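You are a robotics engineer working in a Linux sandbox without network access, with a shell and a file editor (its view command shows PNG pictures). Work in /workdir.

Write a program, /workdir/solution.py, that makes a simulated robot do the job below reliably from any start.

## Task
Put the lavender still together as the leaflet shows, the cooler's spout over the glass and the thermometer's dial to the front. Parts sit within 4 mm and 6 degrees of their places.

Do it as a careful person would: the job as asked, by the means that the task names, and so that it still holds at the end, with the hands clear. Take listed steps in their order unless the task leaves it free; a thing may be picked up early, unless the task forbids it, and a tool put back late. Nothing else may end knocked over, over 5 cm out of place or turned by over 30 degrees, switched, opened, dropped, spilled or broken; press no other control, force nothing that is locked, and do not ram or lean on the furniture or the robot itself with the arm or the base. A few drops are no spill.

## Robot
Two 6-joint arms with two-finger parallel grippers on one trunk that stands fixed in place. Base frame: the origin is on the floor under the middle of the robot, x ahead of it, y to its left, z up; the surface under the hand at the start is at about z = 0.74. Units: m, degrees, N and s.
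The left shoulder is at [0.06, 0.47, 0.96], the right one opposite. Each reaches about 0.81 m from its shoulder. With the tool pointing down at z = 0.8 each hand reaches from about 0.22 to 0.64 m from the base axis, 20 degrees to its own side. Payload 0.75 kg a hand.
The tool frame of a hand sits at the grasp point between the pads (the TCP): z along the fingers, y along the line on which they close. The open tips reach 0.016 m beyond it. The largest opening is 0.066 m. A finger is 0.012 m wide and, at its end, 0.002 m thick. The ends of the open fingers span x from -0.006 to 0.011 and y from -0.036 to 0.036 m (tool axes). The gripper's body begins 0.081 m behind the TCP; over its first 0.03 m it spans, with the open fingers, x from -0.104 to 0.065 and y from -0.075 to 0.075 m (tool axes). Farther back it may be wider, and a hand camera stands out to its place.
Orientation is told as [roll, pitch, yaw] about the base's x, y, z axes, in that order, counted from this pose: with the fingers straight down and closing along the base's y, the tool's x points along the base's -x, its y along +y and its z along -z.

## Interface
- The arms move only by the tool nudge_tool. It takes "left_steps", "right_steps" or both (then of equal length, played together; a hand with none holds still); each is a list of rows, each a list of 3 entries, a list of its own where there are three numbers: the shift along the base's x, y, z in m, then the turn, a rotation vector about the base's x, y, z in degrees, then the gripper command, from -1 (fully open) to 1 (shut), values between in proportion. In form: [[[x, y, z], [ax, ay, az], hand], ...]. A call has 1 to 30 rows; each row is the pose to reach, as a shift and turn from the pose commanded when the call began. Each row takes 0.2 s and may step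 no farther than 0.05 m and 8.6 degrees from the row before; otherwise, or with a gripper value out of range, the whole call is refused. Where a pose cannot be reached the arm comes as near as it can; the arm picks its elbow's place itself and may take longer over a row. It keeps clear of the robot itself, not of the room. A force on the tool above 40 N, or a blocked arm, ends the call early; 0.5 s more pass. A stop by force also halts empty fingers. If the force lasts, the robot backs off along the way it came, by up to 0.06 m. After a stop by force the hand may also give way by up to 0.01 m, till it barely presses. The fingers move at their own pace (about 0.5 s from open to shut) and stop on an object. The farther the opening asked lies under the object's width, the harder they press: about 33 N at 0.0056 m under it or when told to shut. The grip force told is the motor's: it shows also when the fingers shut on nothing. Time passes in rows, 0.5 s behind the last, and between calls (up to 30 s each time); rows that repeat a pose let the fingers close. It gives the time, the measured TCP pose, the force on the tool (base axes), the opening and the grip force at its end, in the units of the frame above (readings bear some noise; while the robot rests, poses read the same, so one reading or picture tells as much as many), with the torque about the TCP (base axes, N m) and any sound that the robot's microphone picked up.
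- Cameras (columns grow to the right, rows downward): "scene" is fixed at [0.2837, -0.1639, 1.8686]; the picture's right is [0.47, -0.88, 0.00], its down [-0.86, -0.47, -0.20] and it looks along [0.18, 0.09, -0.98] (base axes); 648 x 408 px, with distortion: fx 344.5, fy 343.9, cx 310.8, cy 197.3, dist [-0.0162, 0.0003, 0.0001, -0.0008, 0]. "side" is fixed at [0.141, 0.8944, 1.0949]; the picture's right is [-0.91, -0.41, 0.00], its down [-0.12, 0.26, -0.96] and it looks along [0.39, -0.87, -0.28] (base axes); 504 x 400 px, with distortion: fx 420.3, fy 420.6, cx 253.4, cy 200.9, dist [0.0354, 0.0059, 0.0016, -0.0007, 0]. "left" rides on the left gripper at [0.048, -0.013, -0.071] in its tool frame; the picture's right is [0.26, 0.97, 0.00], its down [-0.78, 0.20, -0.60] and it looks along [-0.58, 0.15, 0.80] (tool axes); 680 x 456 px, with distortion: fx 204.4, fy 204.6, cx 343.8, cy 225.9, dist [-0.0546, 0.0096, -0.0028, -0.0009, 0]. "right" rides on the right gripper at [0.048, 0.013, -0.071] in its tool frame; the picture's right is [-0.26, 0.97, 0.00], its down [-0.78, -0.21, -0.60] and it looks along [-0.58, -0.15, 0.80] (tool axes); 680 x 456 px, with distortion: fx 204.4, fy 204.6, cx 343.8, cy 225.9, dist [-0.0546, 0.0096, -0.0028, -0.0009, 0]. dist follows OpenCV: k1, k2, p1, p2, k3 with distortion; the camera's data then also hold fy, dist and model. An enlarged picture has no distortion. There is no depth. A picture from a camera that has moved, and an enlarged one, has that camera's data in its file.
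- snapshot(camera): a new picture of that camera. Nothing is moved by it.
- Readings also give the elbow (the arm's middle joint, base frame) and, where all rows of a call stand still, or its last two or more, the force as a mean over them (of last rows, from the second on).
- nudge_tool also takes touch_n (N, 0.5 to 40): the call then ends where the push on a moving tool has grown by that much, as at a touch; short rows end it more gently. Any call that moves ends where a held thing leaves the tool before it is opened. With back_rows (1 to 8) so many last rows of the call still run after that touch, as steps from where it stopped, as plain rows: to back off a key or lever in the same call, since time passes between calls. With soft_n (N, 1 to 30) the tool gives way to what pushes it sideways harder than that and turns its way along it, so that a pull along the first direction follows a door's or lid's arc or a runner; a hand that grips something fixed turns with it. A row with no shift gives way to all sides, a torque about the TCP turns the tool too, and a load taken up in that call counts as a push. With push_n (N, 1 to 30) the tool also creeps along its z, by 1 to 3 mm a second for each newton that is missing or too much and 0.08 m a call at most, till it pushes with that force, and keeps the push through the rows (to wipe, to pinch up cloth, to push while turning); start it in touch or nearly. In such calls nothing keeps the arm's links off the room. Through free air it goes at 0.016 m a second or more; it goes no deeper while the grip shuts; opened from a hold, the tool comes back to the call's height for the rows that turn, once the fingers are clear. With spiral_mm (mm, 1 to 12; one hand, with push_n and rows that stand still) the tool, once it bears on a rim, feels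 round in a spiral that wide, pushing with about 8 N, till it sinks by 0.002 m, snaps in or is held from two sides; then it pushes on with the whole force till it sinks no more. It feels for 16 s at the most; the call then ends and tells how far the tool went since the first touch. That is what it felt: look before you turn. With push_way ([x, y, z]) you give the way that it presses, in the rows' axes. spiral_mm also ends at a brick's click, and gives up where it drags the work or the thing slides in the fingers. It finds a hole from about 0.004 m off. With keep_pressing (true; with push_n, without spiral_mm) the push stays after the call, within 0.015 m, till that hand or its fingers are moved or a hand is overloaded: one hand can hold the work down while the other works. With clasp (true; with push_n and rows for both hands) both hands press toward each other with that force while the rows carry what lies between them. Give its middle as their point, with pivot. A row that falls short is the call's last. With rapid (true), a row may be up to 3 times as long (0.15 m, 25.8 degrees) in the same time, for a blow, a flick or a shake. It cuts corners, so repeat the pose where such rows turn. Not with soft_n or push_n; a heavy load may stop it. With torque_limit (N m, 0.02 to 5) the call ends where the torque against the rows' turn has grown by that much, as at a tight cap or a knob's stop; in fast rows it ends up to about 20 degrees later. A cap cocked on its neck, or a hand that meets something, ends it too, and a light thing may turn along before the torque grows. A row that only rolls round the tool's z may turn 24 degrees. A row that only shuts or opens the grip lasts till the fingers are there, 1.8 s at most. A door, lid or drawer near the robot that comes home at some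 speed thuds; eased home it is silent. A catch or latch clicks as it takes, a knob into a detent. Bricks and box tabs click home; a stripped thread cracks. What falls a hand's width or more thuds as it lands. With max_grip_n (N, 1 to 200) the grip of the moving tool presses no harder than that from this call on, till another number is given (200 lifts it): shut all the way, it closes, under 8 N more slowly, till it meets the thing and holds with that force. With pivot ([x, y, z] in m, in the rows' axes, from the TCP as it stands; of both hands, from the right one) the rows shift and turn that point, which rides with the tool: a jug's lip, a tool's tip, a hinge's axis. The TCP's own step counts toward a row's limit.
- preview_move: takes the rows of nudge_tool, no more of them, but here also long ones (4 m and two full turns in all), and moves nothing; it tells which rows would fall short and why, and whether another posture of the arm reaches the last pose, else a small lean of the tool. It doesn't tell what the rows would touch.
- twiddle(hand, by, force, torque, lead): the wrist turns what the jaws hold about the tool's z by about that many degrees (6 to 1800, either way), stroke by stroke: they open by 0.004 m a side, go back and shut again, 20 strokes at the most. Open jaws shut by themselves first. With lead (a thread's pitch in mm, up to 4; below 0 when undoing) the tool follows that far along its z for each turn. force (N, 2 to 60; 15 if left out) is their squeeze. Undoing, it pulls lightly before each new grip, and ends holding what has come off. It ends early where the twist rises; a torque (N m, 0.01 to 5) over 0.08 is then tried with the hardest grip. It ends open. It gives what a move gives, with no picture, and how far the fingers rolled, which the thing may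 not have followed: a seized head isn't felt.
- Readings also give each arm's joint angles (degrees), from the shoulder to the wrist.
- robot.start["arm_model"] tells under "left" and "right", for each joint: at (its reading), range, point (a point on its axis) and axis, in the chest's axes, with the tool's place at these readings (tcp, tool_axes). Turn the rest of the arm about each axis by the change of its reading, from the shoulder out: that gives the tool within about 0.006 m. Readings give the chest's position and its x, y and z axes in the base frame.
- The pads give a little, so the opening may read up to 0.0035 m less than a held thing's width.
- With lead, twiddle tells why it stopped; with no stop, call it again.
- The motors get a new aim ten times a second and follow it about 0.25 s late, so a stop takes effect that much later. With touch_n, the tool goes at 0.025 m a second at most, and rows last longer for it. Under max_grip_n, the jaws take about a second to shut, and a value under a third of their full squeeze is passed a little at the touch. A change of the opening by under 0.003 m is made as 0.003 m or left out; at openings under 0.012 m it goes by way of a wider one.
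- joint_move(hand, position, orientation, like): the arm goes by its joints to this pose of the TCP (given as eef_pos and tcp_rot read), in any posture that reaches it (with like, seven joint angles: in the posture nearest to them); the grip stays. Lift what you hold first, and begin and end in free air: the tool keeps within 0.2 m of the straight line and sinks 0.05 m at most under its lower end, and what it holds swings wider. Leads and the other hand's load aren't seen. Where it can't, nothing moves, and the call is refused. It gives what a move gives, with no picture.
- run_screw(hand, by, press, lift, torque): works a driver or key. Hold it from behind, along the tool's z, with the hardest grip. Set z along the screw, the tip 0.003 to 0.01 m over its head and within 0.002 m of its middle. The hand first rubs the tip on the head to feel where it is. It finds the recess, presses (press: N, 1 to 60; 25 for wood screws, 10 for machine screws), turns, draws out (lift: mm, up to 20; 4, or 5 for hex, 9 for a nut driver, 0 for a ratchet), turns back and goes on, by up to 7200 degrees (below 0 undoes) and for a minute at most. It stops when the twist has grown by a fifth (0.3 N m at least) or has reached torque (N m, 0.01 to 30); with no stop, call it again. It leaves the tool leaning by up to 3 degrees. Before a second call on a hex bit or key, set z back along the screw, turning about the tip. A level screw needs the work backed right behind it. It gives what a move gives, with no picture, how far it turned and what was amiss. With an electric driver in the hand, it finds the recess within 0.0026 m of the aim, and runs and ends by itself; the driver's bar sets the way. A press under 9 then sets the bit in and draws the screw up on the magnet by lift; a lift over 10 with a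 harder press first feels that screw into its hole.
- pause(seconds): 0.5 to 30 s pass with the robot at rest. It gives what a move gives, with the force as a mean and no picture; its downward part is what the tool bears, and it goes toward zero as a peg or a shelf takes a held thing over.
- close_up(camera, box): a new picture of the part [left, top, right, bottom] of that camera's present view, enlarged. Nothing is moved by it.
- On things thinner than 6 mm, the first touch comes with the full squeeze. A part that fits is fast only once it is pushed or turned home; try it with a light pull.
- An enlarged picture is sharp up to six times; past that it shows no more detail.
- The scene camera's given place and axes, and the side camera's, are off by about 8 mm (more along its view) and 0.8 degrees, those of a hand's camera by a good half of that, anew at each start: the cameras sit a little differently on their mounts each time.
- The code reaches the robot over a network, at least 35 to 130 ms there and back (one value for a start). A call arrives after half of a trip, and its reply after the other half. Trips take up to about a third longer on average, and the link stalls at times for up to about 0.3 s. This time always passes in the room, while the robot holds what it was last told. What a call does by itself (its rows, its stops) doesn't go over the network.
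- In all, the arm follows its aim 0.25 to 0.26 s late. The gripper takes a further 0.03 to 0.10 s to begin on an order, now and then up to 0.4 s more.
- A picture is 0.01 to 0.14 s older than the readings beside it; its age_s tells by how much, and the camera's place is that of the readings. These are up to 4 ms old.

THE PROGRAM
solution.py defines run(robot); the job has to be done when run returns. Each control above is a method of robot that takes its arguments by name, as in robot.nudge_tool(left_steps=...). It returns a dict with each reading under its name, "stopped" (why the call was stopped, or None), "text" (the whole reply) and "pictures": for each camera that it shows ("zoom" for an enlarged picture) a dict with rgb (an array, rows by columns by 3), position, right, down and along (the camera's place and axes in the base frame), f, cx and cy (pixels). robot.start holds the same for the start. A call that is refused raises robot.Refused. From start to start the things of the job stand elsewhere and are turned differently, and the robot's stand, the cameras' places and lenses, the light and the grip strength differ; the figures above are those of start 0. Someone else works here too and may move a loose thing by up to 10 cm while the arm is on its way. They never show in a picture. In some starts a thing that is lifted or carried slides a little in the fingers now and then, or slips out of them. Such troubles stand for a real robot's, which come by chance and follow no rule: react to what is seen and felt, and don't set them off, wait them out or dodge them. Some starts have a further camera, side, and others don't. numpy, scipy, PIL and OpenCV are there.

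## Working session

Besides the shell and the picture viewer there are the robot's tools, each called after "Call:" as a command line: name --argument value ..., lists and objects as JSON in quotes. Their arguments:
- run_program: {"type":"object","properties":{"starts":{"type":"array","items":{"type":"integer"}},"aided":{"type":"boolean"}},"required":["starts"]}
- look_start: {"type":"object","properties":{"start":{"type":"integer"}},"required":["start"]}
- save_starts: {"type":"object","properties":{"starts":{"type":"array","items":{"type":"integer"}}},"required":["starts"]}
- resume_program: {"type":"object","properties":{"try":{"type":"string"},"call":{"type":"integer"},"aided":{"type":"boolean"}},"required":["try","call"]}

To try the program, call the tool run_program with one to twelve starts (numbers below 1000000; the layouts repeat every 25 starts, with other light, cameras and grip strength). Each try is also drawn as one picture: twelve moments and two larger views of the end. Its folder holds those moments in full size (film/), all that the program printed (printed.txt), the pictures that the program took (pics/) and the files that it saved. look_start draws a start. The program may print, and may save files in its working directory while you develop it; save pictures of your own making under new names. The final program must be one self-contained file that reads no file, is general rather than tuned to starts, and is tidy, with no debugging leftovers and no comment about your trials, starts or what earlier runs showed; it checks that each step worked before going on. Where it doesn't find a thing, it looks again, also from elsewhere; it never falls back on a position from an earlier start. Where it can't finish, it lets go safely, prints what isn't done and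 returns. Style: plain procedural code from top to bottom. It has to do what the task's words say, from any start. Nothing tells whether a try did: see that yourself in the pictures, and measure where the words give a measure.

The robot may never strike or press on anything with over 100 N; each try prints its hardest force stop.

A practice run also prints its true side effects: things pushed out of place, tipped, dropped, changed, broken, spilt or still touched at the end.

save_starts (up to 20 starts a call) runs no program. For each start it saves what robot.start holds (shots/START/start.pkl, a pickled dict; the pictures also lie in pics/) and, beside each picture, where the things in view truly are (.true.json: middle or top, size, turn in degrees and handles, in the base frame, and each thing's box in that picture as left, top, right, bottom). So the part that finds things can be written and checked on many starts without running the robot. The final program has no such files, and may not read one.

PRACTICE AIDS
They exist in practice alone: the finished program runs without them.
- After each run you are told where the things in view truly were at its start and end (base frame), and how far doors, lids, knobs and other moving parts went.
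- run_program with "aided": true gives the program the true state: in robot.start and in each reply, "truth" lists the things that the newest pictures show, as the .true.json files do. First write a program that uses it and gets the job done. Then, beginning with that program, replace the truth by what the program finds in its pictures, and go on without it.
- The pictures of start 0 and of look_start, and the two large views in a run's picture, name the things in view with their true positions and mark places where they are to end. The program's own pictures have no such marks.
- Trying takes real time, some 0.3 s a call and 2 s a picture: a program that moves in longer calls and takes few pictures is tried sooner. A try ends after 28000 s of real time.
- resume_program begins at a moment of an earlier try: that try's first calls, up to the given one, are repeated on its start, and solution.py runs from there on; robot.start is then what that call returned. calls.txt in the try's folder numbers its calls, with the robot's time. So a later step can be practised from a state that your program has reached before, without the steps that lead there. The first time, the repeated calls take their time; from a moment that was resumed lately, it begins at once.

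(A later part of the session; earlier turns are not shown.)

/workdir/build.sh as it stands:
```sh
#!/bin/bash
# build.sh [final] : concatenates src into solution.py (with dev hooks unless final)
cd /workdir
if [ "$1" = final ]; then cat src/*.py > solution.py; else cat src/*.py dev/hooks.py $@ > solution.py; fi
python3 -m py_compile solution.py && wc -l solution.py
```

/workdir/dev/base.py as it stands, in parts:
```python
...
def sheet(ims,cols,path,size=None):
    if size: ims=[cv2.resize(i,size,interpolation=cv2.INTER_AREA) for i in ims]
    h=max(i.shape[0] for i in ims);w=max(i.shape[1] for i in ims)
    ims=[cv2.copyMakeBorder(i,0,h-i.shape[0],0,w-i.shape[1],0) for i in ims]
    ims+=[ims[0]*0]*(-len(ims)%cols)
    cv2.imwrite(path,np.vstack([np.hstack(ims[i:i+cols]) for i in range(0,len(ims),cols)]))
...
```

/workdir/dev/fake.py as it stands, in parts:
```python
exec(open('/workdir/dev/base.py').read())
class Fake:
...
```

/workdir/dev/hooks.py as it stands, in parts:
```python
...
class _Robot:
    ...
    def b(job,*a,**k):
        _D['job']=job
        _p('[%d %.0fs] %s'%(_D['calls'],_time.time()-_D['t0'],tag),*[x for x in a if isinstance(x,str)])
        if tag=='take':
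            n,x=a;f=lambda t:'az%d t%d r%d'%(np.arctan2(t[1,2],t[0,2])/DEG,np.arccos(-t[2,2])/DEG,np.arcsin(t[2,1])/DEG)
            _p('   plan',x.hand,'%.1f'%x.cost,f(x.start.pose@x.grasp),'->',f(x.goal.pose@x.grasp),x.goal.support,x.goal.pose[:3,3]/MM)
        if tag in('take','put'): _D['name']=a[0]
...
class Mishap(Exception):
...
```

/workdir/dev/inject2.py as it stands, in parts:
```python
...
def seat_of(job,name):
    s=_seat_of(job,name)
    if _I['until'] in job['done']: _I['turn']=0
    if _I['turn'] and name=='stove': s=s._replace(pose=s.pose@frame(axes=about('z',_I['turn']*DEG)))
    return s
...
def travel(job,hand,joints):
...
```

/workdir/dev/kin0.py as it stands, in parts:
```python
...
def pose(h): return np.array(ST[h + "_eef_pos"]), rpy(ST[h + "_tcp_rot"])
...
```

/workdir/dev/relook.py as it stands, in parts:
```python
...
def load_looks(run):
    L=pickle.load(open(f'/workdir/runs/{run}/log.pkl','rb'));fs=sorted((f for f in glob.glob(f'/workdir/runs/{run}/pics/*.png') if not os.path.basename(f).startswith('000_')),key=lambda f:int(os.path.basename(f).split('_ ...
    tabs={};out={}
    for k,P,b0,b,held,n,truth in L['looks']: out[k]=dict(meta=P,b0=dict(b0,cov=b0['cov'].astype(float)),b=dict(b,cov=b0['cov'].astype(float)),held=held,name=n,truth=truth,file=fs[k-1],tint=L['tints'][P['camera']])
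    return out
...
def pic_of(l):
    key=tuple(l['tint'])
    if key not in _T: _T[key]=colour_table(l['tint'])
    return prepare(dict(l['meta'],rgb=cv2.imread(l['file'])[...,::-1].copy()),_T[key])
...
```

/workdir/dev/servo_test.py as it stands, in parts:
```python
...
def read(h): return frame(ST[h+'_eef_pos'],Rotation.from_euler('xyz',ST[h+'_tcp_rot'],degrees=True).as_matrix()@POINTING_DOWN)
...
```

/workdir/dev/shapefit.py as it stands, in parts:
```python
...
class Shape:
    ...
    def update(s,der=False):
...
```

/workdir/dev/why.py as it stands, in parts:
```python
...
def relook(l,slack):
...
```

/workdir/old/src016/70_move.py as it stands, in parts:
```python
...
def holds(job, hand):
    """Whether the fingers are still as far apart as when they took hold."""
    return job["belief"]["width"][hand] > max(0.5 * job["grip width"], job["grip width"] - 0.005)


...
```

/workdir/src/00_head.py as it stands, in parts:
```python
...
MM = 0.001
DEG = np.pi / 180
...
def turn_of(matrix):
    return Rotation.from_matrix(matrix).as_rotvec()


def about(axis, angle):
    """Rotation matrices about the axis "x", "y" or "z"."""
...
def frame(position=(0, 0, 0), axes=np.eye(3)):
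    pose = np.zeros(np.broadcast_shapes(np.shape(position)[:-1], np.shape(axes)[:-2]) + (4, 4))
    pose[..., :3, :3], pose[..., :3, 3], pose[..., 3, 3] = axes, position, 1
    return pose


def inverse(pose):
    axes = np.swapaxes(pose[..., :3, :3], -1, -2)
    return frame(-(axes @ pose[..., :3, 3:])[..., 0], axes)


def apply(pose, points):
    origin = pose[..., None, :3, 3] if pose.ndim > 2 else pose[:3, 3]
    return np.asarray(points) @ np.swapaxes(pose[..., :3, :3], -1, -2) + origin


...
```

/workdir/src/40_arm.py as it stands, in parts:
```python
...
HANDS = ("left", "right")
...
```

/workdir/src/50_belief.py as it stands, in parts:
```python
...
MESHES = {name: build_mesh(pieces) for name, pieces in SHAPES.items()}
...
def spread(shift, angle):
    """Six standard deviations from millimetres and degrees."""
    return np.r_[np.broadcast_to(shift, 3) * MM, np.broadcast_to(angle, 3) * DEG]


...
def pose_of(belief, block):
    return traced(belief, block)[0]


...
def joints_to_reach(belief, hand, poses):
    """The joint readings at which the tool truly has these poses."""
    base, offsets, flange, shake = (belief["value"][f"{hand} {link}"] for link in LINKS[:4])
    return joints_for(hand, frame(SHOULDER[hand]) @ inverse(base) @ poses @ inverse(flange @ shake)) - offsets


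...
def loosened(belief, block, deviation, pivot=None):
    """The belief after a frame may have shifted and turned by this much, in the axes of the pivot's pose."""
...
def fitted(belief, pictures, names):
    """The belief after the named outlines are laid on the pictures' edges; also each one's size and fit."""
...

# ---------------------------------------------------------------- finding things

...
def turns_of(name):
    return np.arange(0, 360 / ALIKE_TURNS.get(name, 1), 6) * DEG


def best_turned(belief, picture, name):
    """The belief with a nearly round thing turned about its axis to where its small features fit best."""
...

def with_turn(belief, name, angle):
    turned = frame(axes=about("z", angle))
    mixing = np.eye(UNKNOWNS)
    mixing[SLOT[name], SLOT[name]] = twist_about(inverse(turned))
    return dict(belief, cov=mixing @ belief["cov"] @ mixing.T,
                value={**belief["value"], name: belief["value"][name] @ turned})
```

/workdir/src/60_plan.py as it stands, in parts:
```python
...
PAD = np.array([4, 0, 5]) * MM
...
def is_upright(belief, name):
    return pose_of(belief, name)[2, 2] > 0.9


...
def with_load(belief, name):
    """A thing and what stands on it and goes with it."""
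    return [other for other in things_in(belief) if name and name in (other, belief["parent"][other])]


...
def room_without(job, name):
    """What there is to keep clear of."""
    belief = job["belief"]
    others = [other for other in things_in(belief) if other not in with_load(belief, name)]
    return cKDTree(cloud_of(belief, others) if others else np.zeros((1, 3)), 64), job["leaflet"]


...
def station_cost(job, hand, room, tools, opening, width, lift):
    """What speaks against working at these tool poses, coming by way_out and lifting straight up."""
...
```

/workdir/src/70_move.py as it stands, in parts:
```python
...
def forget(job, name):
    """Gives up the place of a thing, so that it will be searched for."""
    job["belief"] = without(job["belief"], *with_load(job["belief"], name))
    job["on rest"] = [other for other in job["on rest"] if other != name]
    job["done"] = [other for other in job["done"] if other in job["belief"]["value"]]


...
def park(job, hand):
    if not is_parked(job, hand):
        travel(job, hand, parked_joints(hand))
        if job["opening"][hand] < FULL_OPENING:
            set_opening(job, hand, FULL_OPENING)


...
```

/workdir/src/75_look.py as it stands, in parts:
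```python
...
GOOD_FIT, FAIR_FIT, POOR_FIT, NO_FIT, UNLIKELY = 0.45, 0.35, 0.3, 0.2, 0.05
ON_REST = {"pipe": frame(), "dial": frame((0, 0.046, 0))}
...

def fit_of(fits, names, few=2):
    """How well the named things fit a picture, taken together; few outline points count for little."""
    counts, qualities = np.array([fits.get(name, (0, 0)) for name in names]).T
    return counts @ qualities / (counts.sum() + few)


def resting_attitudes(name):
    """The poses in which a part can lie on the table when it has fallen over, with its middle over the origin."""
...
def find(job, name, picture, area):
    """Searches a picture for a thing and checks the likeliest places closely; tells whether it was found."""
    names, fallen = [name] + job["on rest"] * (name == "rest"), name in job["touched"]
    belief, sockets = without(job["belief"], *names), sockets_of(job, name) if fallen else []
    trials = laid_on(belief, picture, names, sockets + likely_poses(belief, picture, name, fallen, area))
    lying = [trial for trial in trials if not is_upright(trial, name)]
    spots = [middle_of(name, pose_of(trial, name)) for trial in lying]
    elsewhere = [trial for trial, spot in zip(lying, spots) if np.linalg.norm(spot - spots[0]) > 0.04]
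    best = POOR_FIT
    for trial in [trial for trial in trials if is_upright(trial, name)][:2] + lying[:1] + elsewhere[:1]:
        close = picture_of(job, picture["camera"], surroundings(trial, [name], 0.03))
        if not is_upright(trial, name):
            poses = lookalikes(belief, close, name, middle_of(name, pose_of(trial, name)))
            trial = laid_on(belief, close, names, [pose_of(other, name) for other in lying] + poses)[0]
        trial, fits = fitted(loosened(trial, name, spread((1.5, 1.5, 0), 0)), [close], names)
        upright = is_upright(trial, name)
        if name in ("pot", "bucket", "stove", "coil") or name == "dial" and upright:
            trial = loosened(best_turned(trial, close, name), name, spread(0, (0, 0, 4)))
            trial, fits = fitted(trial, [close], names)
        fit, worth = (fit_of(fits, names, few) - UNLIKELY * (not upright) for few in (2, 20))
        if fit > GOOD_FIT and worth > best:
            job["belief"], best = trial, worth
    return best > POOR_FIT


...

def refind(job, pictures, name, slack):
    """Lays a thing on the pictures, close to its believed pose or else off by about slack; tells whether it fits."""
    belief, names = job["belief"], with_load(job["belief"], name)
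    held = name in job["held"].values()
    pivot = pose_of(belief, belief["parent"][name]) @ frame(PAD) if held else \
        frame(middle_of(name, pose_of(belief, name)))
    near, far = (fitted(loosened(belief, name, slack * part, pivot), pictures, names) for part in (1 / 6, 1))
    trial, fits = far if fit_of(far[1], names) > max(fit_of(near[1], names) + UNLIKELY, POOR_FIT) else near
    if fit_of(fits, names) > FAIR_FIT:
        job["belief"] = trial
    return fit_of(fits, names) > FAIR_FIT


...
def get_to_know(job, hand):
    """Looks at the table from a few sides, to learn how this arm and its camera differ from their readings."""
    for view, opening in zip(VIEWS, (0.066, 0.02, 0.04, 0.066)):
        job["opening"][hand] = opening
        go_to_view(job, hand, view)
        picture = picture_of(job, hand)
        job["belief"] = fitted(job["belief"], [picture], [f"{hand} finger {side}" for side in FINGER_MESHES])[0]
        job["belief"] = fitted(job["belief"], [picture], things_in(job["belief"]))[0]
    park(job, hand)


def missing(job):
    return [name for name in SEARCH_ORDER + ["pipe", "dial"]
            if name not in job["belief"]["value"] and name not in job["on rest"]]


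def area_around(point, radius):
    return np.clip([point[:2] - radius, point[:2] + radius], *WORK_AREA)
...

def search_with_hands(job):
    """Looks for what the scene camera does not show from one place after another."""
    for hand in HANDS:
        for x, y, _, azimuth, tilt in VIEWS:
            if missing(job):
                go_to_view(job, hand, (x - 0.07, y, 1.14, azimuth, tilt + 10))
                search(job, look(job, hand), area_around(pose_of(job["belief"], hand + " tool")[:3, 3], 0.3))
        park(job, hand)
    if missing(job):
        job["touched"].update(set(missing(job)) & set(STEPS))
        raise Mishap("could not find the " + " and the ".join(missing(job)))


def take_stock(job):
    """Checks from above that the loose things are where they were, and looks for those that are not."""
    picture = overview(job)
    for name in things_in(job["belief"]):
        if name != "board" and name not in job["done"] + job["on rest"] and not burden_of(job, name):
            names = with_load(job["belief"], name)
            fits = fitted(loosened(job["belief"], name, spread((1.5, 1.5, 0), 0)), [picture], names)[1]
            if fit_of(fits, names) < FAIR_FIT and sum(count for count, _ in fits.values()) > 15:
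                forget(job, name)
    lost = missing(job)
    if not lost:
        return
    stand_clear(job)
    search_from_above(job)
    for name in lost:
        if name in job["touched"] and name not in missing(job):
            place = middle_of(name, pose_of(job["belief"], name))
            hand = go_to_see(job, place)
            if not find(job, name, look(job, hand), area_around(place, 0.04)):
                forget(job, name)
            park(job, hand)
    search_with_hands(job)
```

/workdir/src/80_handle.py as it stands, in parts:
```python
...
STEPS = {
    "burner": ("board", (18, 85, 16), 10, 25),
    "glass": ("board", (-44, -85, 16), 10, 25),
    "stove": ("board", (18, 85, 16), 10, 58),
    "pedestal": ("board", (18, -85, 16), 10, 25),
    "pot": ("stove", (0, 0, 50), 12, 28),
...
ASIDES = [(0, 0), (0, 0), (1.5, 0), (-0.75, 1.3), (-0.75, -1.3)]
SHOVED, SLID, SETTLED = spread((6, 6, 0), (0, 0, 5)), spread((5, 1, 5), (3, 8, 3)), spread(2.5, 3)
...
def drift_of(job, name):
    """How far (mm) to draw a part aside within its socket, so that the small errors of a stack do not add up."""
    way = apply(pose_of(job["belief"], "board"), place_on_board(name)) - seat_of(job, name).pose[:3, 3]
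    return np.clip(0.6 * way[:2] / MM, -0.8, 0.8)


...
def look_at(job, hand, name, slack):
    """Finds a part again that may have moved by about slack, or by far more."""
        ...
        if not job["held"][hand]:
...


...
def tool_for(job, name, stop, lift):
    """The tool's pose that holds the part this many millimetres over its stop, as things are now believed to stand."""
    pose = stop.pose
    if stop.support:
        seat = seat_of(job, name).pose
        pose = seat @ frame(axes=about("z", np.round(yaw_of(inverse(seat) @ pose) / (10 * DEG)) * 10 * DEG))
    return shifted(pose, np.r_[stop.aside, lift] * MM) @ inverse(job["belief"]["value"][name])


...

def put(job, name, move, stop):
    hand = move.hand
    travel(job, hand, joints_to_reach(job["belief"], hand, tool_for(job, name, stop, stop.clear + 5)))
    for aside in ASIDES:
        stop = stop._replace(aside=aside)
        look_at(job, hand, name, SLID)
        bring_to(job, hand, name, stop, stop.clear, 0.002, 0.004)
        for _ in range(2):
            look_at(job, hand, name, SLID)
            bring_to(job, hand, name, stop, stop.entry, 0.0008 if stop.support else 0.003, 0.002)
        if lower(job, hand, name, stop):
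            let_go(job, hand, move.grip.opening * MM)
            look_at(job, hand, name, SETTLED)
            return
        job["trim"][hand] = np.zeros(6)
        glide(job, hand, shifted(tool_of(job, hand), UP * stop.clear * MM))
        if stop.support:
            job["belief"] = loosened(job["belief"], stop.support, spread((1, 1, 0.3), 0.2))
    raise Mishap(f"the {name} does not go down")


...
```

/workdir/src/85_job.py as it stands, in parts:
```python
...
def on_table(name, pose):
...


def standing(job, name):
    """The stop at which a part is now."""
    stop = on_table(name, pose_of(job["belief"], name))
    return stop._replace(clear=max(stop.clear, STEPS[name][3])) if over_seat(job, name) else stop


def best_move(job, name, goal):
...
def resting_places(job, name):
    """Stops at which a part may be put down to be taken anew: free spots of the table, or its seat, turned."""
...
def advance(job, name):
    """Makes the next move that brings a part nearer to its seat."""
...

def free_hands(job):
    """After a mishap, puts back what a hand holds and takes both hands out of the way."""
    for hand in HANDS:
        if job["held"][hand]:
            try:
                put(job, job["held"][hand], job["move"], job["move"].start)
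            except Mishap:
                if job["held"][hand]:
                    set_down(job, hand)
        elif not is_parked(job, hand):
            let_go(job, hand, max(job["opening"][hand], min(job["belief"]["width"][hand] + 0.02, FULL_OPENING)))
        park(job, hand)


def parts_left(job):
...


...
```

```bash
cd /workdir; for s in 88 89; do echo == $s; grep -n "MISHAP" runs/029_start$s/log.txt | head -5; done; n=$(grep -n "MISHAP" runs/029_start88/log.txt | head -1 | cut -d: -f1); sed -n "$((n-16)),$((n+22))p" runs/029_start88/log.txt | cut -c1-150; echo ======; n=$(grep -n "MISHAP" runs/029_start89/log.txt | head -1 | cut -d: -f1); sed -n "$((n-14)),$((n+12))p" runs/029_start89/log.txt | cut -c1-150
```

```text
== 88
248:   MISHAP 181 the pot is not where it should be
280:   MISHAP 201 the pot slipped out of the fingers
684:   MISHAP 440 the coil slipped out of the fingers
726:   MISHAP 490 could not find the sieve
760:   MISHAP 550 could not find the sieve
== 89
138:   MISHAP 114 the stove is not where it should be
649:   MISHAP 415 the coil slipped out of the fingers
   look91 right boa304:75 res56:88 gla130:63 sto71:65 pot36:86 pip56:82 | tool [-0.1 -0.2 -0. ]
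   look92 left boa297:57 res61:82 bur18:34 gla165:59 sto154:77 pip31:75 dia50:68 | tool [0.1 0.  0. ]
     refind 166 near 0.61 far 0.62
       pedestal at [533.8 -88.   16.1] tilt 0.5 yaw 10 | est-true [ 3.5 -4.   0.6] foot 16 tilt 0 yaw -10.0
   seated pedestal True [0.6 0.7 0. ]
[176 400s] take_stock
   seated pot False [-83.4 161.8 -66. ]
[177 403s] take pot
   plan left 1.6 az33 t24 r0 -> az-50 t25 r0 stove [534.4  80.7 806.2]
   look94 left boa163:80 sto70:79 col45:63 dom13:82 | tool [-0.5 -0.1  0.2]
     refind FAILED 157 near 0.03 far 0.03
       pot at [451.6 242.7   0.1] tilt 0.0 yaw 83 | est-true [-63.4 -19.2   0.1] foot 0 tilt 0 yaw 86.0
   look95 left boa164:80 sto71:75 col46:62 dom13:82 | tool [-0.1 -0.   0.1]
     refind FAILED 157 near 0.03 far 0.10 FAR
       pot at [451.5 242.7   0.1] tilt 0.0 yaw 83 | est-true [-63.4 -19.2   0.1] foot 0 tilt 0 yaw 86.0
[181 415s] forget pot
   MISHAP 181 the pot is not where it should be
[181 415s] free_hands
   opening 66.0 -> 66.0 force 0.0
   glide miss [ 0.4  0.7 -1.6] F [2.1, -2.2, -1.1]
[184 423s] look_over
   look96 left boa403:57 res82:86 bur32:41 gla137:60 sto290:71 ped76:60 dom14:87 pip37:81 dia50:71 | tool [ 0.2 -0.2 -0.5]
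   look97 right boa409:63 res48:87 bur31:37 gla162:65 sto267:68 ped86:75 dom98:76 dia40:78 | tool [ 0.1 -0.1 -0.1]
   look98 scene boa420:78 res41:88 bur24:71 gla113:63 sto214:75 ped59:73 pip19:77 dia43:76
   look_over gla410:63 sto776:72 ped222:69
[187 425s] take_stock
   find pot True pot at [519.1 257.4   0. ] tilt 0.0 yaw 85 | est-true [ 4.1 -4.6  0. ] foot 0 tilt 0 yaw 86.0
[191 430s] search_with_hands
   seated pot False [-16.  177.3 -66.1]
[191 432s] take pot
   plan left 1.6 az35 t25 r0 -> az-50 t25 r0 stove [534.3  80.1 806.2]
   look103 left boa7:86 col54:59 dom50:85 | tool [-0.1 -0.1  0.4]
     refind 157 near 0.79 far 0.78
       pot at [519.1 257.5   0. ] tilt 0.0 yaw 85 | est-true [ 4.1 -4.5  0. ] foot 0 tilt 0 yaw 86.0
   glide miss [-1.6  0.5 -0.6] F [-5.2, 3.4, -0.9]
   settle 0: 1.7,-0.6 -> 1.7,-0.6  trim [0.0, 0.0, 0.0, 0.0, 0.0, 0.0]
   look104 left boa36:81 col53:60 dom39:85 | tool [ 0.  -0.1  0. ]
     refind 179 near 0.81 far 0.81
       pot at [519.1 257.3   0.1] tilt 0.0 yaw 85 | est-true [ 4.1 -4.7  0.1] foot 0 tilt 0 yaw 86.0
======
       glass at [471.2 -83.7  16.1] tilt 0.3 yaw 10 | est-true [1.1 1.4 0. ] foot 16 tilt 0 yaw -14.0
   seated glass True [1.6 0.3 0.2]
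[108 250s] take_stock
   seated stove False [-63.5 368.2 -16. ]
[109 254s] take stove
   plan left 1.0 az-51 t14 r0 -> az-20 t15 r0 board [532.1  85.9 756. ]
   opening 66.0 -> 64.0 force 0.0
   look63 left pot60:61 coi88:45 dom32:73 | tool [-0.5  0.1  0.1]
     refind FAILED 316 near 0.02 far 0.08 FAR
       stove at [406.3 437.8   0. ] tilt 0.0 yaw 39 | est-true [-30.7  59.8  -0.1] foot 0 tilt 0 yaw -21.0
   look64 left pot60:63 coi86:46 dom32:74 | tool [-0.1  0.   0.1]
     refind FAILED 311 near 0.03 far 0.10 FAR
       stove at [406.3 437.8   0. ] tilt 0.0 yaw 39 | est-true [-30.7  59.8  -0.1] foot 0 tilt 0 yaw -21.0
[114 268s] forget stove
   MISHAP 114 the stove is not where it should be
[114 268s] free_hands
   opening 41.6 -> 41.6 force 0.0
   glide miss [ 0.2  0.2 -2. ] F [3.4, 0.2, -2.4]
   opening 66.0 -> 65.6 force 0.1
[118 278s] look_over
   look65 left boa317:69 res65:87 gla160:64 ped5:89 buc211:81 pip6:45 dia12:60 | tool [-0.2  0.3 -0.2]
   look66 right boa583:69 bur43:54 gla186:73 | tool [ 0.1  0.1 -0.3]
   look67 scene boa529:76 bur28:70 gla139:78 buc101:79
   look_over gla492:71
[121 281s] take_stock
   find stove True stove at [439.3 379.    0. ] tilt 0.0 yaw 39 | est-true [ 2.3  1.  -0.1] foot 0 tilt 0 yaw -21.0
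[124 285s] search_with_hands
```

```bash
cd /workdir; cat > dev/t_swing.py <<'EOF'
exec(open('/workdir/dev/relook.py').read().split("if __name__")[0])
L=load_looks('029_start88');P=[pic_of(L[k]) for k in (410,411)];b=L[411]['b'];name='pipe'
pivot=pose_of(b,'right tool')@frame(PAD);res=[]
for a in range(-75,76,15):
    t=time.time();sw=frame(PAD,about('y',a*DEG))@frame(-PAD)
    tr=dict(b,value={**b['value'],name:sw@b['value'][name]})
    tr,f=fitted(loosened(tr,name,SLID,pivot),P,[name]);tr,f=fitted(loosened(tr,name,SLID/3,pivot),P,[name])
    d=tr['value'][name]@inverse(b['value'][name])
    print(a,'%.2f'%fit_of(f,[name]),(apply(d,PAD)-PAD)/MM,turn_of(d[:3,:3])/DEG,'%.1fs'%(time.time()-t));res.append((fit_of(f,[name]),tr))
tr=max(res,key=lambda r:r[0])[1];pose=pose_of(tr,name);tool=pose_of(tr,'right tool')
loc=inverse(pose)@tool;print('pad in pipe',apply(loc,PAD)/MM,'before',apply(inverse(b['value'][name]),PAD)/MM,'closing',loc[:3,1],'down',-pose[2,:3])
n=np.cross(loc[:3,1],-pose[2,:3]);p=apply(loc,PAD)
for z in (90,95,100,105,110): print(z,(p[1]-(n[0]*(0-p[0])+n[2]*(z*MM-p[2]))/n[1])/MM)
m=MESHES['pipe'];print('area centroid',m['areas']@m['centres']/m['areas'].sum()/MM)
EOF
python3 dev/t_swing.py; python3 - <<'EOF'
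import json,glob
for t in json.load(open('/workdir/shots/0/pics/000_scene.true.json'))['things']:
    if 'pipe' in t['name']: print(t)
EOF
```

```text
-75 0.16 [-6.55  0.53  2.69] [ -1.57 -84.91   2.83] 0.7s
-60 0.09 [-1.24  0.83  5.25] [  1.77 -66.2    4.39] 0.3s
-45 0.08 [-3.2  -0.57  7.19] [  1.48 -41.36   2.3 ] 0.3s
-30 0.09 [-2.24 -0.69  3.75] [  1.31 -38.02   1.23] 0.3s
-15 0.14 [ 3.56 -0.31  0.31] [-2.67 -6.73  3.98] 0.3s
0 0.14 [ 2.03 -0.34 -0.67] [-3.49 -3.95  4.16] 0.3s
15 0.34 [ 2.53 -0.78  8.21] [-2.6  36.81  6.52] 0.4s
30 0.36 [-0.35 -0.51  7.8 ] [ 2.75 39.75  9.18] 0.4s
45 0.75 [-9.22 -1.53 11.32] [16.95 46.08 14.99] 0.3s
60 0.34 [ 2.2  -0.06  6.5 ] [ 1.19 39.64  7.93] 0.3s
75 0.16 [-2.96  0.61 18.76] [-1.12 59.74  3.66] 0.3s
pad in pipe [ -8.47 -59.65 138.9 ] before [  0.24 -71.27 136.73] closing [0.37 0.24 0.9 ] down [ 0.21 -0.61 -0.76]
90 -94.67745595824195
95 -91.7616012872837
100 -88.84574661632547
105 -85.92989194536722
110 -83.01403727440898
area centroid [  0.   -86.21 102.54]
{'name': 'swan neck pipe', 'centre': [0.668, -0.373, 0.821], 'size': [0.192, 0.022, 0.129], 'yaw': -98.0, 'tilt': 0, 'foot_top_z': [0.756, 0.885], 'box': [409, 166, 459, 212]}
```

```bash
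cd /workdir; cat >> dev/t_swing.py <<'EOF'
job={'belief':tr,'leaflet':.72,'held':{'right':'pipe','left':None},'opening':{'right':0,'left':.066},'done':[]}
room=room_without(job,name)
for tag,stop in(('seat',seat_of(job,name)),('rest',on_table(name,pose_of(tr,'rest')))):
    tool=tool_for(job,name,stop,0)
    print(tag,station_cost(job,'right',room,tool[None],.032,.012,.04),joints_to_reach(tr,'right',tool)/DEG,'az%d t%d r%d'%(np.arctan2(tool[1,2],tool[0,2])/DEG,np.arccos(-tool[2,2])/DEG,np.arcsin(tool[2,1])/DEG))
EOF
python3 dev/t_swing.py | tail -2; sed -n '684,800p' runs/029_start88/log.txt | grep -v "settle\|glide\|opening" | cut -c1-150
```

```text
seat [inf] [ 62.87  64.34  11.3  -69.56  83.87 143.07] az-14 t71 r63
rest [4.04] [  27.93   48.11   77.01 -119.55   30.15 -158.07] az1 t71 r63
   MISHAP 440 the coil slipped out of the fingers
[440 1098s] free_hands
[444 1107s] look_over
   look233 left boa371:61 res19:85 gla111:58 sto134:32 ped33:37 pot148:84 buc150:66 col87:81 dom80:71 pip69:82 dia23:84 | tool [-0.1  0.2 -0.1]
   look234 right boa294:61 res75:88 gla122:63 sto113:38 ped29:59 pot100:80 buc190:71 col72:77 dom46:72 pip63:74 dia52:75 | tool [ 0.  -0.1 -0.1]
   look235 scene boa279:78 res61:86 gla93:59 sto41:34 ped17:54 pot104:72 buc141:56 col67:38 dom25:87 pip41:77 dia36:75
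   look_over gla326:60 ped79:49 sto291:35 pot354:79 buc481:64 col227:67
[447 1110s] take_stock
[448 1111s] forget sieve
   find coil True coil at [ 511.2 -383.8   19.7] tilt 81.5 yaw 31 | est-true [ 5.1 -3.1 -7.5] foot -11 tilt 81 yaw -16.0
   find sieve False 
   find sieve False 
   find sieve False 
   find sieve False 
   find sieve False 
   find sieve False 
   find sieve False 
   find sieve False 
   find sieve False 
[464 1147s] go_to_see
   look253 right boa91:61 res12:88 ped28:61 buc2:89 coi97:57 pip34:79 | tool [ 0.6  0.4 -0.2]
   find coil True coil at [ 510.5 -383.8   26.5] tilt 81.1 yaw 29 | est-true [ 4.3 -3.1 -0.4] foot -11 tilt 81 yaw -16.0
[471 1181s] search_with_hands
   look258 left boa112:60 res16:82 gla37:35 sto29:41 pot48:73 buc57:49 col38:37 dom27:76 pip23:74 dia8:57 | tool [0.  0.4 0.2]
   find sieve False 
   look259 left boa71:60 res36:87 sto39:42 pot77:81 buc36:53 col68:38 dom43:72 pip31:77 dia22:82 | tool [-0.1  0.3  0.2]
   find sieve False 
   look260 left boa122:59 res17:87 gla35:36 pot50:68 buc67:55 col50:33 coi31:61 dom57:67 pip26:70 dia11:57 | tool [-0.1  0.3  0.3]
   find sieve False 
   look261 left boa99:55 res33:87 gla51:50 sto28:39 pot62:80 buc112:49 col48:42 coi71:60 dom39:77 pip40:73 dia9:78 | tool [-0.1  0.4  0.3]
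   find sieve False 
   look262 right boa112:61 res37:86 gla41:46 sto24:45 ped4:65 pot30:70 buc78:52 col23:36 coi76:52 pip25:70 dia11:66 | tool [-0.2  0.   0.5]
   find sieve False 
   look263 right boa108:60 res51:88 gla59:53 sto33:47 ped12:41 pot48:74 buc112:49 col63:38 coi47:54 dom2:87 pip37:73 dia19:59 | tool [-0.2  0.2 -0. ]
   find sieve False 
   look264 right boa116:71 res89:86 gla52:52 sto24:49 ped12:49 pot25:68 buc91:52 col30:43 dom19:72 pip101:79 dia20:65 | tool [-0.1 -0.2  0.3]
   find sieve False 
   look265 right boa132:61 res41:86 gla55:60 sto35:41 ped8:47 pot61:70 buc98:51 col47:32 coi79:58 dom23:69 pip47:77 dia8:72 | tool [-0.3  0.2  0.3]
   find sieve False 
   MISHAP 490 could not find the sieve
[490 1224s] free_hands
[490 1224s] look_over
   look267 left boa369:61 res18:85 gla112:56 ped33:34 pot146:84 buc155:64 col83:77 dom80:72 pip67:79 dia21:84 | tool [-0.1  0.1 -0.1]
   look268 right boa295:60 res75:88 gla122:63 sto116:37 ped29:62 pot99:81 buc190:71 col72:75 dom47:70 pip65:69 dia52:77 | tool [ 0.1 -0.2  0. ]
   look269 scene boa279:79 res61:86 gla93:59 sto41:33 ped17:45 pot104:73 buc141:56 col69:39 dom25:87 pip41:77 dia36:73
   look_over gla326:60 ped79:47 sto293:33 pot349:79 buc486:64 col221:65
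[493 1228s] take_stock
   find sieve False 
   find sieve False 
   find sieve False 
   find sieve False 
   find sieve False 
   find sieve False 
   find sieve False 
   find sieve False 
   find sieve False 
[517 1265s] search_with_hands
   look294 left boa112:62 res16:85 gla37:36 sto28:34 pot48:69 buc55:47 col38:38 dom28:77 pip22:78 dia8:67 | tool [-0.   0.2  0.2]
   find sieve False 
   look296 left boa68:60 res35:84 sto35:33 pot78:75 buc32:52 col68:37 dom44:73 pip32:75 dia23:80 | tool [-0.1  0.1  0.3]
   find sieve False 
   look298 left boa120:60 res18:88 gla36:39 sto37:30 pot51:67 buc67:57 col49:34 coi28:51 dom58:70 pip26:71 dia10:61 | tool [-0.1 -0.   0.4]
   find sieve False 
   look300 left boa99:57 res34:87 gla52:49 sto31:42 pot64:78 buc113:49 col50:38 coi72:59 dom39:77 pip39:75 dia10:69 | tool [-0.2  0.3  0.4]
   find sieve False 
   look302 right boa110:62 res39:87 gla40:50 sto28:37 ped4:62 pot28:76 buc77:51 col25:40 coi75:59 pip27:68 dia9:50 | tool [-0.2  0.3  0.4]
   find sieve False 
   look305 right boa105:61 res54:87 gla57:53 sto31:44 ped10:35 pot40:71 buc116:51 col63:35 coi44:55 dom3:88 pip38:70 dia18:61 | tool [-0.1  0.1 -0. ]
   find sieve False 
   look310 right boa118:74 res87:87 gla53:51 sto24:46 ped12:47 pot27:68 buc94:49 col31:44 dom19:72 pip102:80 dia20:65 | tool [-0.2 -0.2  0.3]
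   find sieve False 
   look312 right boa131:61 res42:87 gla55:62 sto30:43 ped8:55 pot59:73 buc97:53 col44:32 coi79:55 dom24:70 pip46:77 dia8:64 | tool [-0.2  0.2  0.3]
   find sieve False 
   MISHAP 550 could not find the sieve
[550 1355s] free_hands
[550 1355s] look_over
   look317 left boa370:60 res20:81 gla112:59 ped32:35 pot149:84 buc153:67 col86:77 dom79:68 pip69:80 dia23:86 | tool [-0.1  0.1 -0.2]
   look318 right boa298:60 res74:88 gla120:61 sto115:35 ped30:67 pot99:81 buc188:71 col74:75 dom44:79 pip64:74 dia52:77 | tool [ 0.3  0.1 -0.1]
   look319 scene boa278:78 res61:86 gla93:59 sto41:33 ped17:51 pot104:73 buc141:56 col68:38 dom25:87 pip41:78 dia36:74
   look_over gla325:60 ped79:49 sto294:32 pot352:79 buc482:65 col227:66
[553 1359s] take_stock
   find sieve True sieve at [ 607.7 -419.6   -0. ] tilt 0.0 yaw 0 | est-true [ 4.7 -3.6 -0.2] foot 0 tilt 0 yaw -31.0
[558 1367s] go_to_see
   look325 right boa67:78 res19:86 coi128:62 sie35:53 pip29:77 | tool [-0.3  0.   0. ]
   find sieve True sieve at [ 608.1 -419.3   -0. ] tilt 0.0 yaw -0 | est-true [ 5.1 -3.3 -0.2] foot 0 tilt 0 yaw -31.0
[564 1388s] search_with_hands
   seated coil False [ -24.  -296.9  -68.5]
[564 1389s] resting_places coil
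[564 1406s] take coil
   plan right 2.6 az127 t22 r9 -> az-50 t59 r0 None [ 480. -320.  740.]
   look329 right boa13:88 res19:88 sie65:52 | tool [-0.  -0.3 -0.6]
     refind 195 near 0.80 far 0.80
       coil at [ 511.3 -384.4   26.5] tilt 81.0 yaw 30 | est-true [ 5.1 -3.5 -0.3] foot -11 tilt 81 yaw -16.0
   look330 right sie76:51 | tool [-0.   0.1 -0.3]
     refind 239 near 0.79 far 0.79
       coil at [ 511.5 -384.3   26.6] tilt 81.1 yaw 30 | est-true [ 5.3 -3.5 -0.3] foot -11 tilt 81 yaw -16.0
   look331 right sie89:57 | tool [-0.   0.2  0. ]
     refind 339 near 0.80 far 0.80
       coil at [ 511.4 -384.2   26.8] tilt 81.1 yaw 30 | est-true [ 5.3 -3.4 -0.1] foot -11 tilt 81 yaw -16.0
   look332 right boa6:88 res8:88 sie59:52 | tool [ 0.1 -0.2 -0.1]
     refind 327 near 0.81 far 0.81 inhand [ 0.1 -0.5 -0.1] [ 0.1 -0.   0.2]
       coil at [ 509.8 -384.1   56.4] tilt 81.7 yaw 29 | est-true [ 4.7 -3.4 -0. ] foot 19 tilt 82 yaw -17.0
[574 1439s] put coil
   look333 right res216:89 sie10:66 pip77:83 | tool [-0.1 -0.1  0.2]
     refind 330 near 0.80 far 0.81 inhand [-0. -0. -0.] [-0.2 -0.1 -0.1]
       coil at [ 479.5 -317.9   40.2] tilt 0.1 yaw 0 | est-true [ 4.5 -3.   0.7] foot 40 tilt 0 yaw -2.0
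```

```bash
cd /workdir; cat dev/t_drops.py; python3 - <<'EOF'
exec(open('/workdir/dev/base.py').read())
fs=sorted((f for f in glob.glob('runs/029_start88/pics/*.png') if not os.path.basename(f).startswith('000_')),key=lambda f:int(os.path.basename(f).split('_')[0]))
ims=[]
for k in list(range(237,253))+list(range(320,324)):
    im=cv2.imread(fs[k-1]);cv2.putText(im,str(k),(10,40),0,1.2,(0,0,255),2);ims.append(im)
sheet(ims,4,'v/a.png',(400,252))
EOF
grep "find sieve" runs/02[0-9]*/log.txt | grep False | cut -d/ -f2 | uniq -c; grep "find glass" runs/02[0-9]*/log.txt | grep False | cut -d/ -f2 | uniq -c
```

```text
exec(open('/workdir/dev/relook.py').read().split("if __name__")[0])
import re
if os.environ.get('OLD'): exec(open('/workdir/old/src028/75_look.py').read())
def events(run):
    name=None;out=[];arm=False
    for l in open(f'/workdir/runs/{run}/log.txt'):
        m=re.match(r' *find (\w+) True',l)
        if m: name=m.group(1)
        if 'go_to_see' in l: arm=True
        m=re.match(r' *look(\d+) ',l)
        if m and arm:
            arm=False
            if not out or out[-1][0]!=name: out.append((name,int(m.group(1))))
    return out
def compose(tiles,cam,around):
    F=tiles[0];h,w=F['rgb'].shape[:2];u=apply(inverse(cam),around);u=u[:,:2]/u[:,2:];lo,hi=u.min(0),u.max(0)
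    f=min(w/(hi[0]-lo[0]),h/(hi[1]-lo[1]))/1.15;f=min(f,6*(344 if F['camera']=='scene' else 204));c=np.array([w,h])/2-f*(lo+hi)/2
    X=np.stack(list(np.meshgrid((np.arange(w)-c[0])/f,(np.arange(h)-c[1])/f))+[np.ones((h,w))],-1);out=np.zeros((h,w,3),np.uint8)
    for T in sorted(tiles,key=lambda T:T['f']):
        U=project(T,X).astype('f');m=inside(T,U,1)
        if m.any(): out[m]=cv2.remap(T['rgb'],U[...,0],U[...,1],cv2.INTER_CUBIC)[m]
    return dict({k:F[k] for k in('position','right','down','along','camera')},rgb=out,f=f,cx=c[0],cy=c[1])
for run in sys.argv[1:]:
    ev=events(run)
    if not ev: continue
    L=load_looks(run);tints=pickle.load(open(f'/workdir/runs/{run}/log.pkl','rb'))['tints']
    fs=sorted((f for f in glob.glob(f'/workdir/runs/{run}/pics/*.png') if not os.path.basename(f).startswith('000_')),key=lambda f:int(os.path.basename(f).split('_')[0]))
    raw=lambda k,c:dict(json.load(open(fs[k-1][:-4]+'.json')),rgb=cv2.imread(fs[k-1])[...,::-1].copy(),camera=c)
    for name,k in ev[:5]:
        l=L[k];t=l['truth'].get(name)
        if not t or (t['tilt']<20 and not os.environ.get('ALL') and name!='pipe'): continue
        prev=max(j for j in L if j<k);nxt=min([j for j in L if j>k]+[k+7]);hand=l['meta']['camera'];s='%s %-8s t%3d'%(run[:3]+run[-3:],name,t['tilt'])
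        for cam,ks,b in(('scene',range(prev+1,k),L[prev]['b']),(hand,range(k,min(nxt,k+6)),l['b'])):
            tiles=[raw(j,cam) for j in ks];tiles=[T for T in tiles if np.allclose(T['position'],tiles[0]['position'],atol=.005)];tab=colour_table(tints[cam])
            picture_of=lambda job,c,around:prepare(compose(tiles,pose_of(job['belief'],c+' camera'),around),tab)
            job={'belief':without(b,name),'touched':{name},'on rest':[n for n in ON_REST if n!=name and b['parent'].get(n)=='rest'],'done':[]};t0=time.time()
            ok=find(job,name,prepare(tiles[0],tab),WORK_AREA if cam=='scene' else area_around(np.array(t['centre']),.04))
            if ok:
                p=pose_of(job['belief'],name);d=np.linalg.norm(middle_of(name,p)[:2]-t['centre'][:2])/MM;dt=np.arccos(p[2,2])/DEG-t['tilt']
                s+=' | %s d%3d dt%4d az%4d %2ds%s'%(cam[0],d,dt,np.arctan2(p[1,2],p[0,2])/DEG,time.time()-t0,' BAD' if d>25 or abs(dt)>12 else '    ')
            else: s+=' | %s NONE %2ds                '%(cam[0],time.time()-t0)
        print(s,flush=True)
     34 029_start88
```

View /workdir/v/a.png

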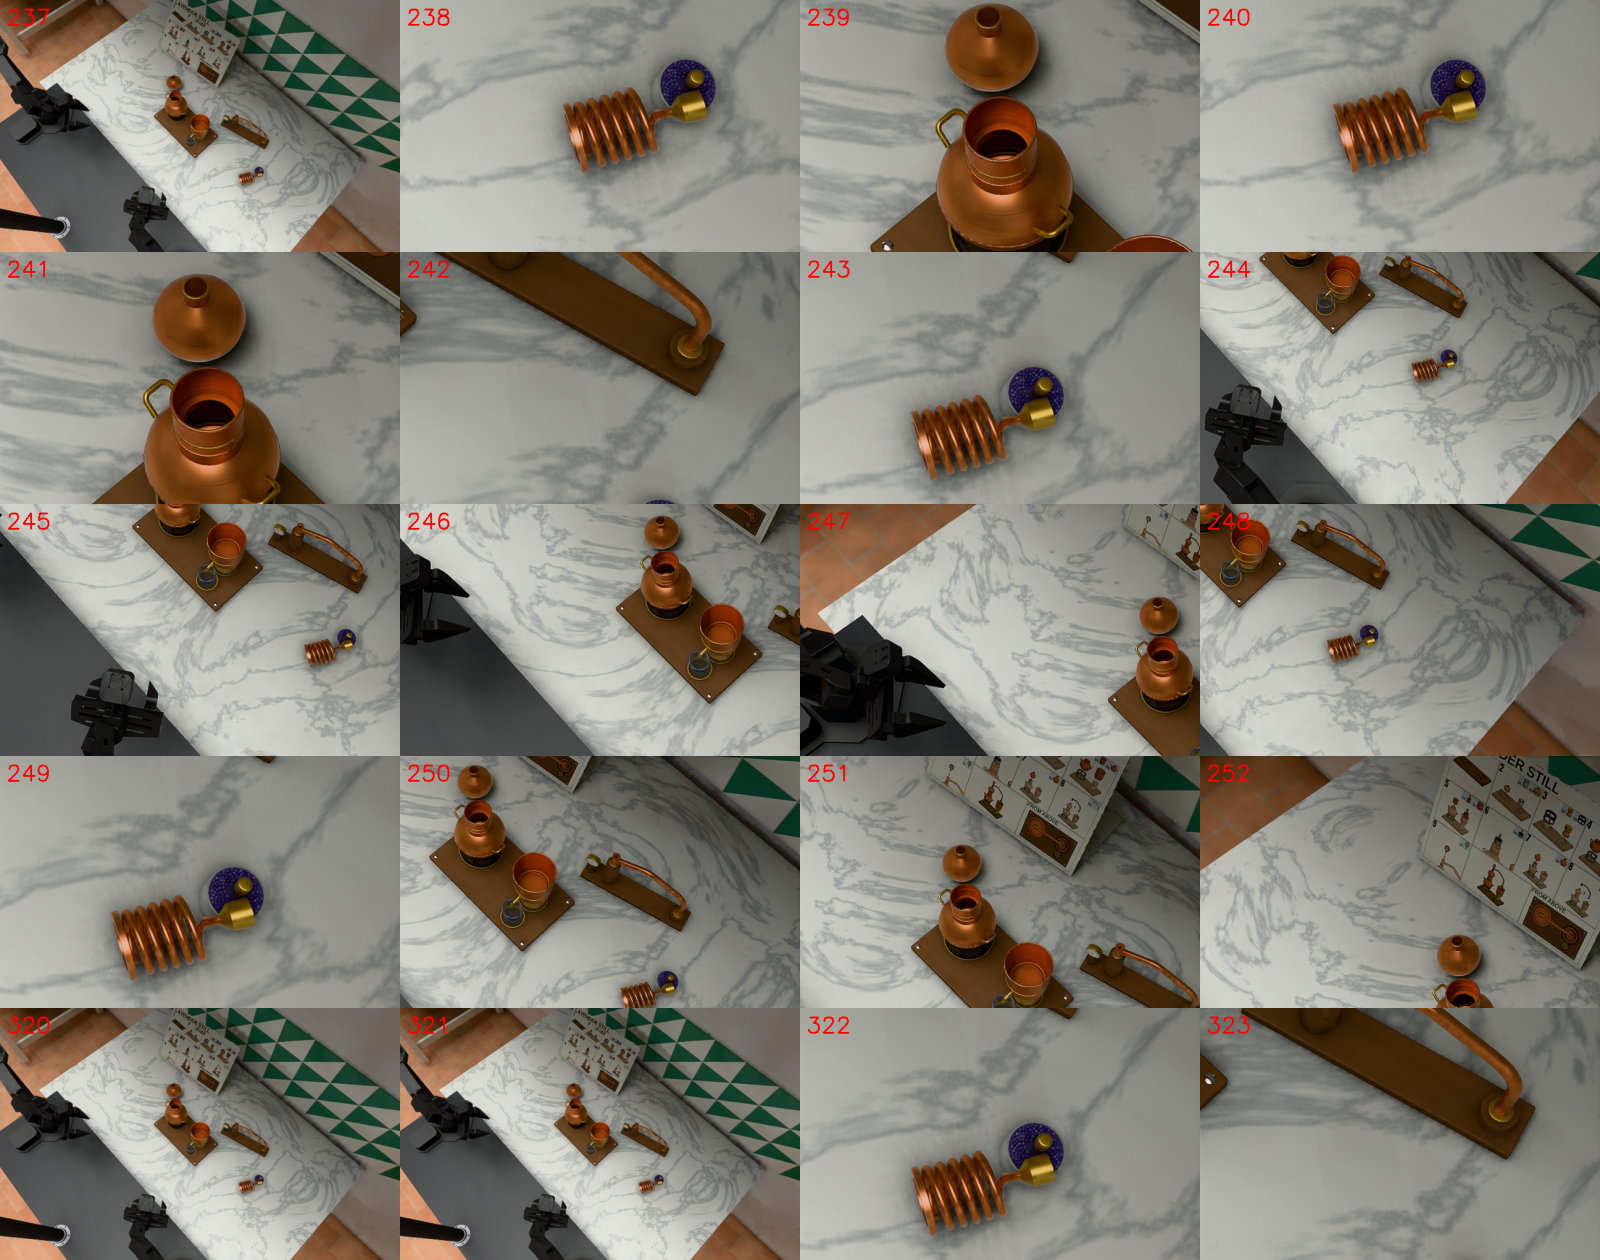

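```bash
cd /workdir; cp -r src old/src029; python3 - <<'EOF'
def sub(path, a, b):
    s=open(path).read(); assert s.count(a)==1,(path,a,s.count(a)); open(path,'w').write(s.replace(a,b))

# --- lying coil
sub('src/50_belief.py','''def with_turn(belief, name, angle):''','''def best_screwed(belief, picture, name):
    """The belief with a lying coil turned about its axis, and shifted along it to suit, to where it fits best."""
    trials = [loosened(with_turn(belief, name, angle), name, spread((1, 1, 4), (1, 1, 10)))
              for angle in turns_of(name)[::4]]
    return max((fitted(trial, [picture], [name]) for trial in trials), key=lambda guess: fit_of(guess[1], [name]))[0]


def with_turn(belief, name, angle):''')
FIT='''def fit_of(fits, names, few=2):
    """How well the named things fit a picture, taken together; few outline points count for little."""
    counts, qualities = np.array([fits.get(name, (0, 0)) for name in names]).T
    return counts @ qualities / (counts.sum() + few)


'''
sub('src/75_look.py',FIT,'')
sub('src/50_belief.py','''# ---------------------------------------------------------------- finding things''',FIT+'''# ---------------------------------------------------------------- finding things''')
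sub('src/75_look.py','''            trial = loosened(best_turned(trial, close, name), name, spread(0, (0, 0, 4)))
            trial, fits = fitted(trial, [close], names)
''','''            trial = (best_screwed if name == "coil" and not upright else best_turned)(trial, close, name)
            trial, fits = fitted(loosened(trial, name, spread(0, (0, 0, 4))), [close], names)
''')

# --- swung in the hand
sub('src/75_look.py','''def refind(job, pictures, name, slack):''','''def fitted_swung(belief, pictures, name, slack):
    """Lays a held part on the pictures from each angle by which it may have swung round the pads; the best fit."""
    names, pads, guesses = with_load(belief, name), pose_of(belief, belief["parent"][name]) @ frame(PAD), []
    for angle in np.arange(-60, 61, 12) * DEG:
        swung = frame(PAD, about("y", angle)) @ frame(-PAD) @ belief["value"][name]
        trial = dict(belief, value={**belief["value"], name: swung})
        for part in (1.5, 1, 0.3):
            trial, fits = fitted(loosened(trial, name, slack * part, pads), pictures, names)
        guesses.append((trial, fits))
    return max(guesses, key=lambda guess: fit_of(guess[1], names, 20))


def refind(job, pictures, name, slack):''')
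sub('src/75_look.py','''    if fit_of(fits, names) > FAIR_FIT:
        job["belief"] = trial
    return''','''    if held and fit_of(fits, names) < GOOD_FIT:
        swung = fitted_swung(belief, pictures, name, slack)
        trial, fits = swung if fit_of(swung[1], names) > GOOD_FIT + 2 * UNLIKELY else (trial, fits)
    if fit_of(fits, names) > FAIR_FIT:
        job["belief"] = trial
    return''')
sub('src/80_handle.py','''        seat = seat_of(job, name).pose
        pose = seat @''','''        seat = pose_of(job["belief"], "rest") @ ON_REST[name] if stop.support == "rest" else seat_of(job, name).pose
        pose = seat @''')
sub('src/80_handle.py','''    if stop.support:
        stop = stop._replace(aside=stop.aside + drift_of(job, name))''','''    if stop.support not in (None, "rest"):
        stop = stop._replace(aside=stop.aside + drift_of(job, name))''')
sub('src/80_handle.py','''def put(job, name, move, stop):
    hand = move.hand
    travel(job, hand, joints_to_reach(job["belief"], hand, tool_for(job, name, stop, stop.clear + 5)))
    for aside in ASIDES:
        stop = stop._replace(aside=aside)
        look_at(job, hand, name, SLID)
''','''def has_swung(job, name, move):
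    """Whether a held part has turned so far in the fingers that the move's plan no longer holds."""
    return np.linalg.norm(turn_of((job["belief"]["value"][name] @ move.grasp)[:3, :3])) > 12 * DEG


def can_put(job, name, move, stop):
    """Whether the hand has the reach and the room to leave a part at a stop, as it now lies in the fingers."""
    tools, widths = tool_for(job, name, stop, 0)[None], (move.grip.opening * MM, move.grip.width * MM)
    return np.isfinite(station_cost(job, move.hand, room_without(job, name), tools, *widths, stop.clear * MM)[0])


def carry_over(job, name, move, stop):
    if has_swung(job, name, move) and not can_put(job, name, move, stop):
        raise Mishap(f"the {name} has swung too far in the fingers")
    travel(job, move.hand, joints_to_reach(job["belief"], move.hand, tool_for(job, name, stop, stop.clear + 5)))


def put(job, name, move, stop):
    hand = move.hand
    carry_over(job, name, move, stop)
    for aside in ASIDES:
        stop = stop._replace(aside=aside)
        look_at(job, hand, name, SLID)
        if has_swung(job, name, move):
            carry_over(job, name, move, stop)
''')
sub('src/85_job.py','''    stop = on_table(name, pose_of(job["belief"], name))
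    return stop._replace(clear''','''    stop = on_table(name, pose_of(job["belief"], name))
    if name in job["on rest"]:
        return stop._replace(support="rest", entry=STEPS[name][2])
    return stop._replace(clear''')
sub('src/85_job.py','''def free_hands(job):
    """After a mishap, puts back what a hand holds and takes both hands out of the way."""
    for hand in HANDS:
        if job["held"][hand]:
            try:
                put(job, job["held"][hand], job["move"], job["move"].start)
''','''def put_away(job, name, move):
    """Puts a held part back where it was taken or, if it has swung too far for that, on a free spot."""
    stops = [move.start] + resting_places(job, name) if name in STEPS and has_swung(job, name, move) else []
    put(job, name, move, next((stop for stop in stops if can_put(job, name, move, stop)), move.start))
    if not is_upright(job["belief"], name):
        forget(job, name)


def free_hands(job):
    """After a mishap, puts away what a hand holds and takes both hands out of the way."""
    for hand in HANDS:
        if job["held"][hand]:
            try:
                put_away(job, job["held"][hand], job["move"])
''')

# --- a covered part does not block the others
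sub('src/75_look.py','''        park(job, hand)
    if missing(job):
        job["touched"].update(set(missing(job)) & set(STEPS))
        raise Mishap("could not find the " + " and the ".join(missing(job)))


def take_stock(job):
    """Checks from above that the loose things are where they were, and looks for those that are not."""
''','''        park(job, hand)


def take_stock(job, wanted):
    """Checks from above that the loose things are where they were, and looks for those that are not. What is not
    found upright is next sought lying as well; if it is not wanted yet, it may wait for its cover to be taken off."""
''')
sub('src/75_look.py','''    search_with_hands(job)''','''    search_with_hands(job)
    if set(missing(job)) - job["touched"] or wanted not in job["belief"]["value"]:
        job["touched"].update(set(missing(job)) & set(STEPS))
        raise Mishap("could not find the " + " and the ".join(missing(job)))''')
sub('src/85_job.py','''        take_stock(job)
        job["moves"].append(parts_left(job)[0])
        advance(job, parts_left(job)[0])
''','''        name = parts_left(job)[0]
        take_stock(job, name)
        job["moves"].append(name)
        advance(job, name)
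''')
sub('src/85_job.py','''                take_stock(job)
            carry_out''','''                take_stock(job, "rest")
            carry_out''')
EOF
./build.sh; awk 'length>120{print FILENAME": "FNR}' src/*.py; grep -n "def take_stock" -A 28 src/75_look.py
```

```text
2105 solution.py
278:def take_stock(job, wanted):
279-    """Checks from above that the loose things are where they were, and looks for those that are not. What is not
280-    found upright is next sought lying as well; if it is not wanted yet, it may wait for its cover to be taken off."""
281-    picture = overview(job)
282-    for name in things_in(job["belief"]):
283-        if name != "board" and name not in job["done"] + job["on rest"] and not burden_of(job, name):
284-            names = with_load(job["belief"], name)
285-            fits = fitted(loosened(job["belief"], name, spread((1.5, 1.5, 0), 0)), [picture], names)[1]
286-            if fit_of(fits, names) < FAIR_FIT and sum(count for count, _ in fits.values()) > 15:
287-                forget(job, name)
288-    lost = missing(job)
289-    if not lost:
290-        return
291-    stand_clear(job)
292-    search_from_above(job)
293-    for name in lost:
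294-        if name in job["touched"] and name not in missing(job):
295-            place = middle_of(name, pose_of(job["belief"], name))
296-            hand = go_to_see(job, place)
297-            if not find(job, name, look(job, hand), area_around(place, 0.04)):
298-                forget(job, name)
299-            park(job, hand)
300-    search_with_hands(job)
301-    if set(missing(job)) - job["touched"] or wanted not in job["belief"]["value"]:
302-        job["touched"].update(set(missing(job)) & set(STEPS))
303-        raise Mishap("could not find the " + " and the ".join(missing(job)))
```

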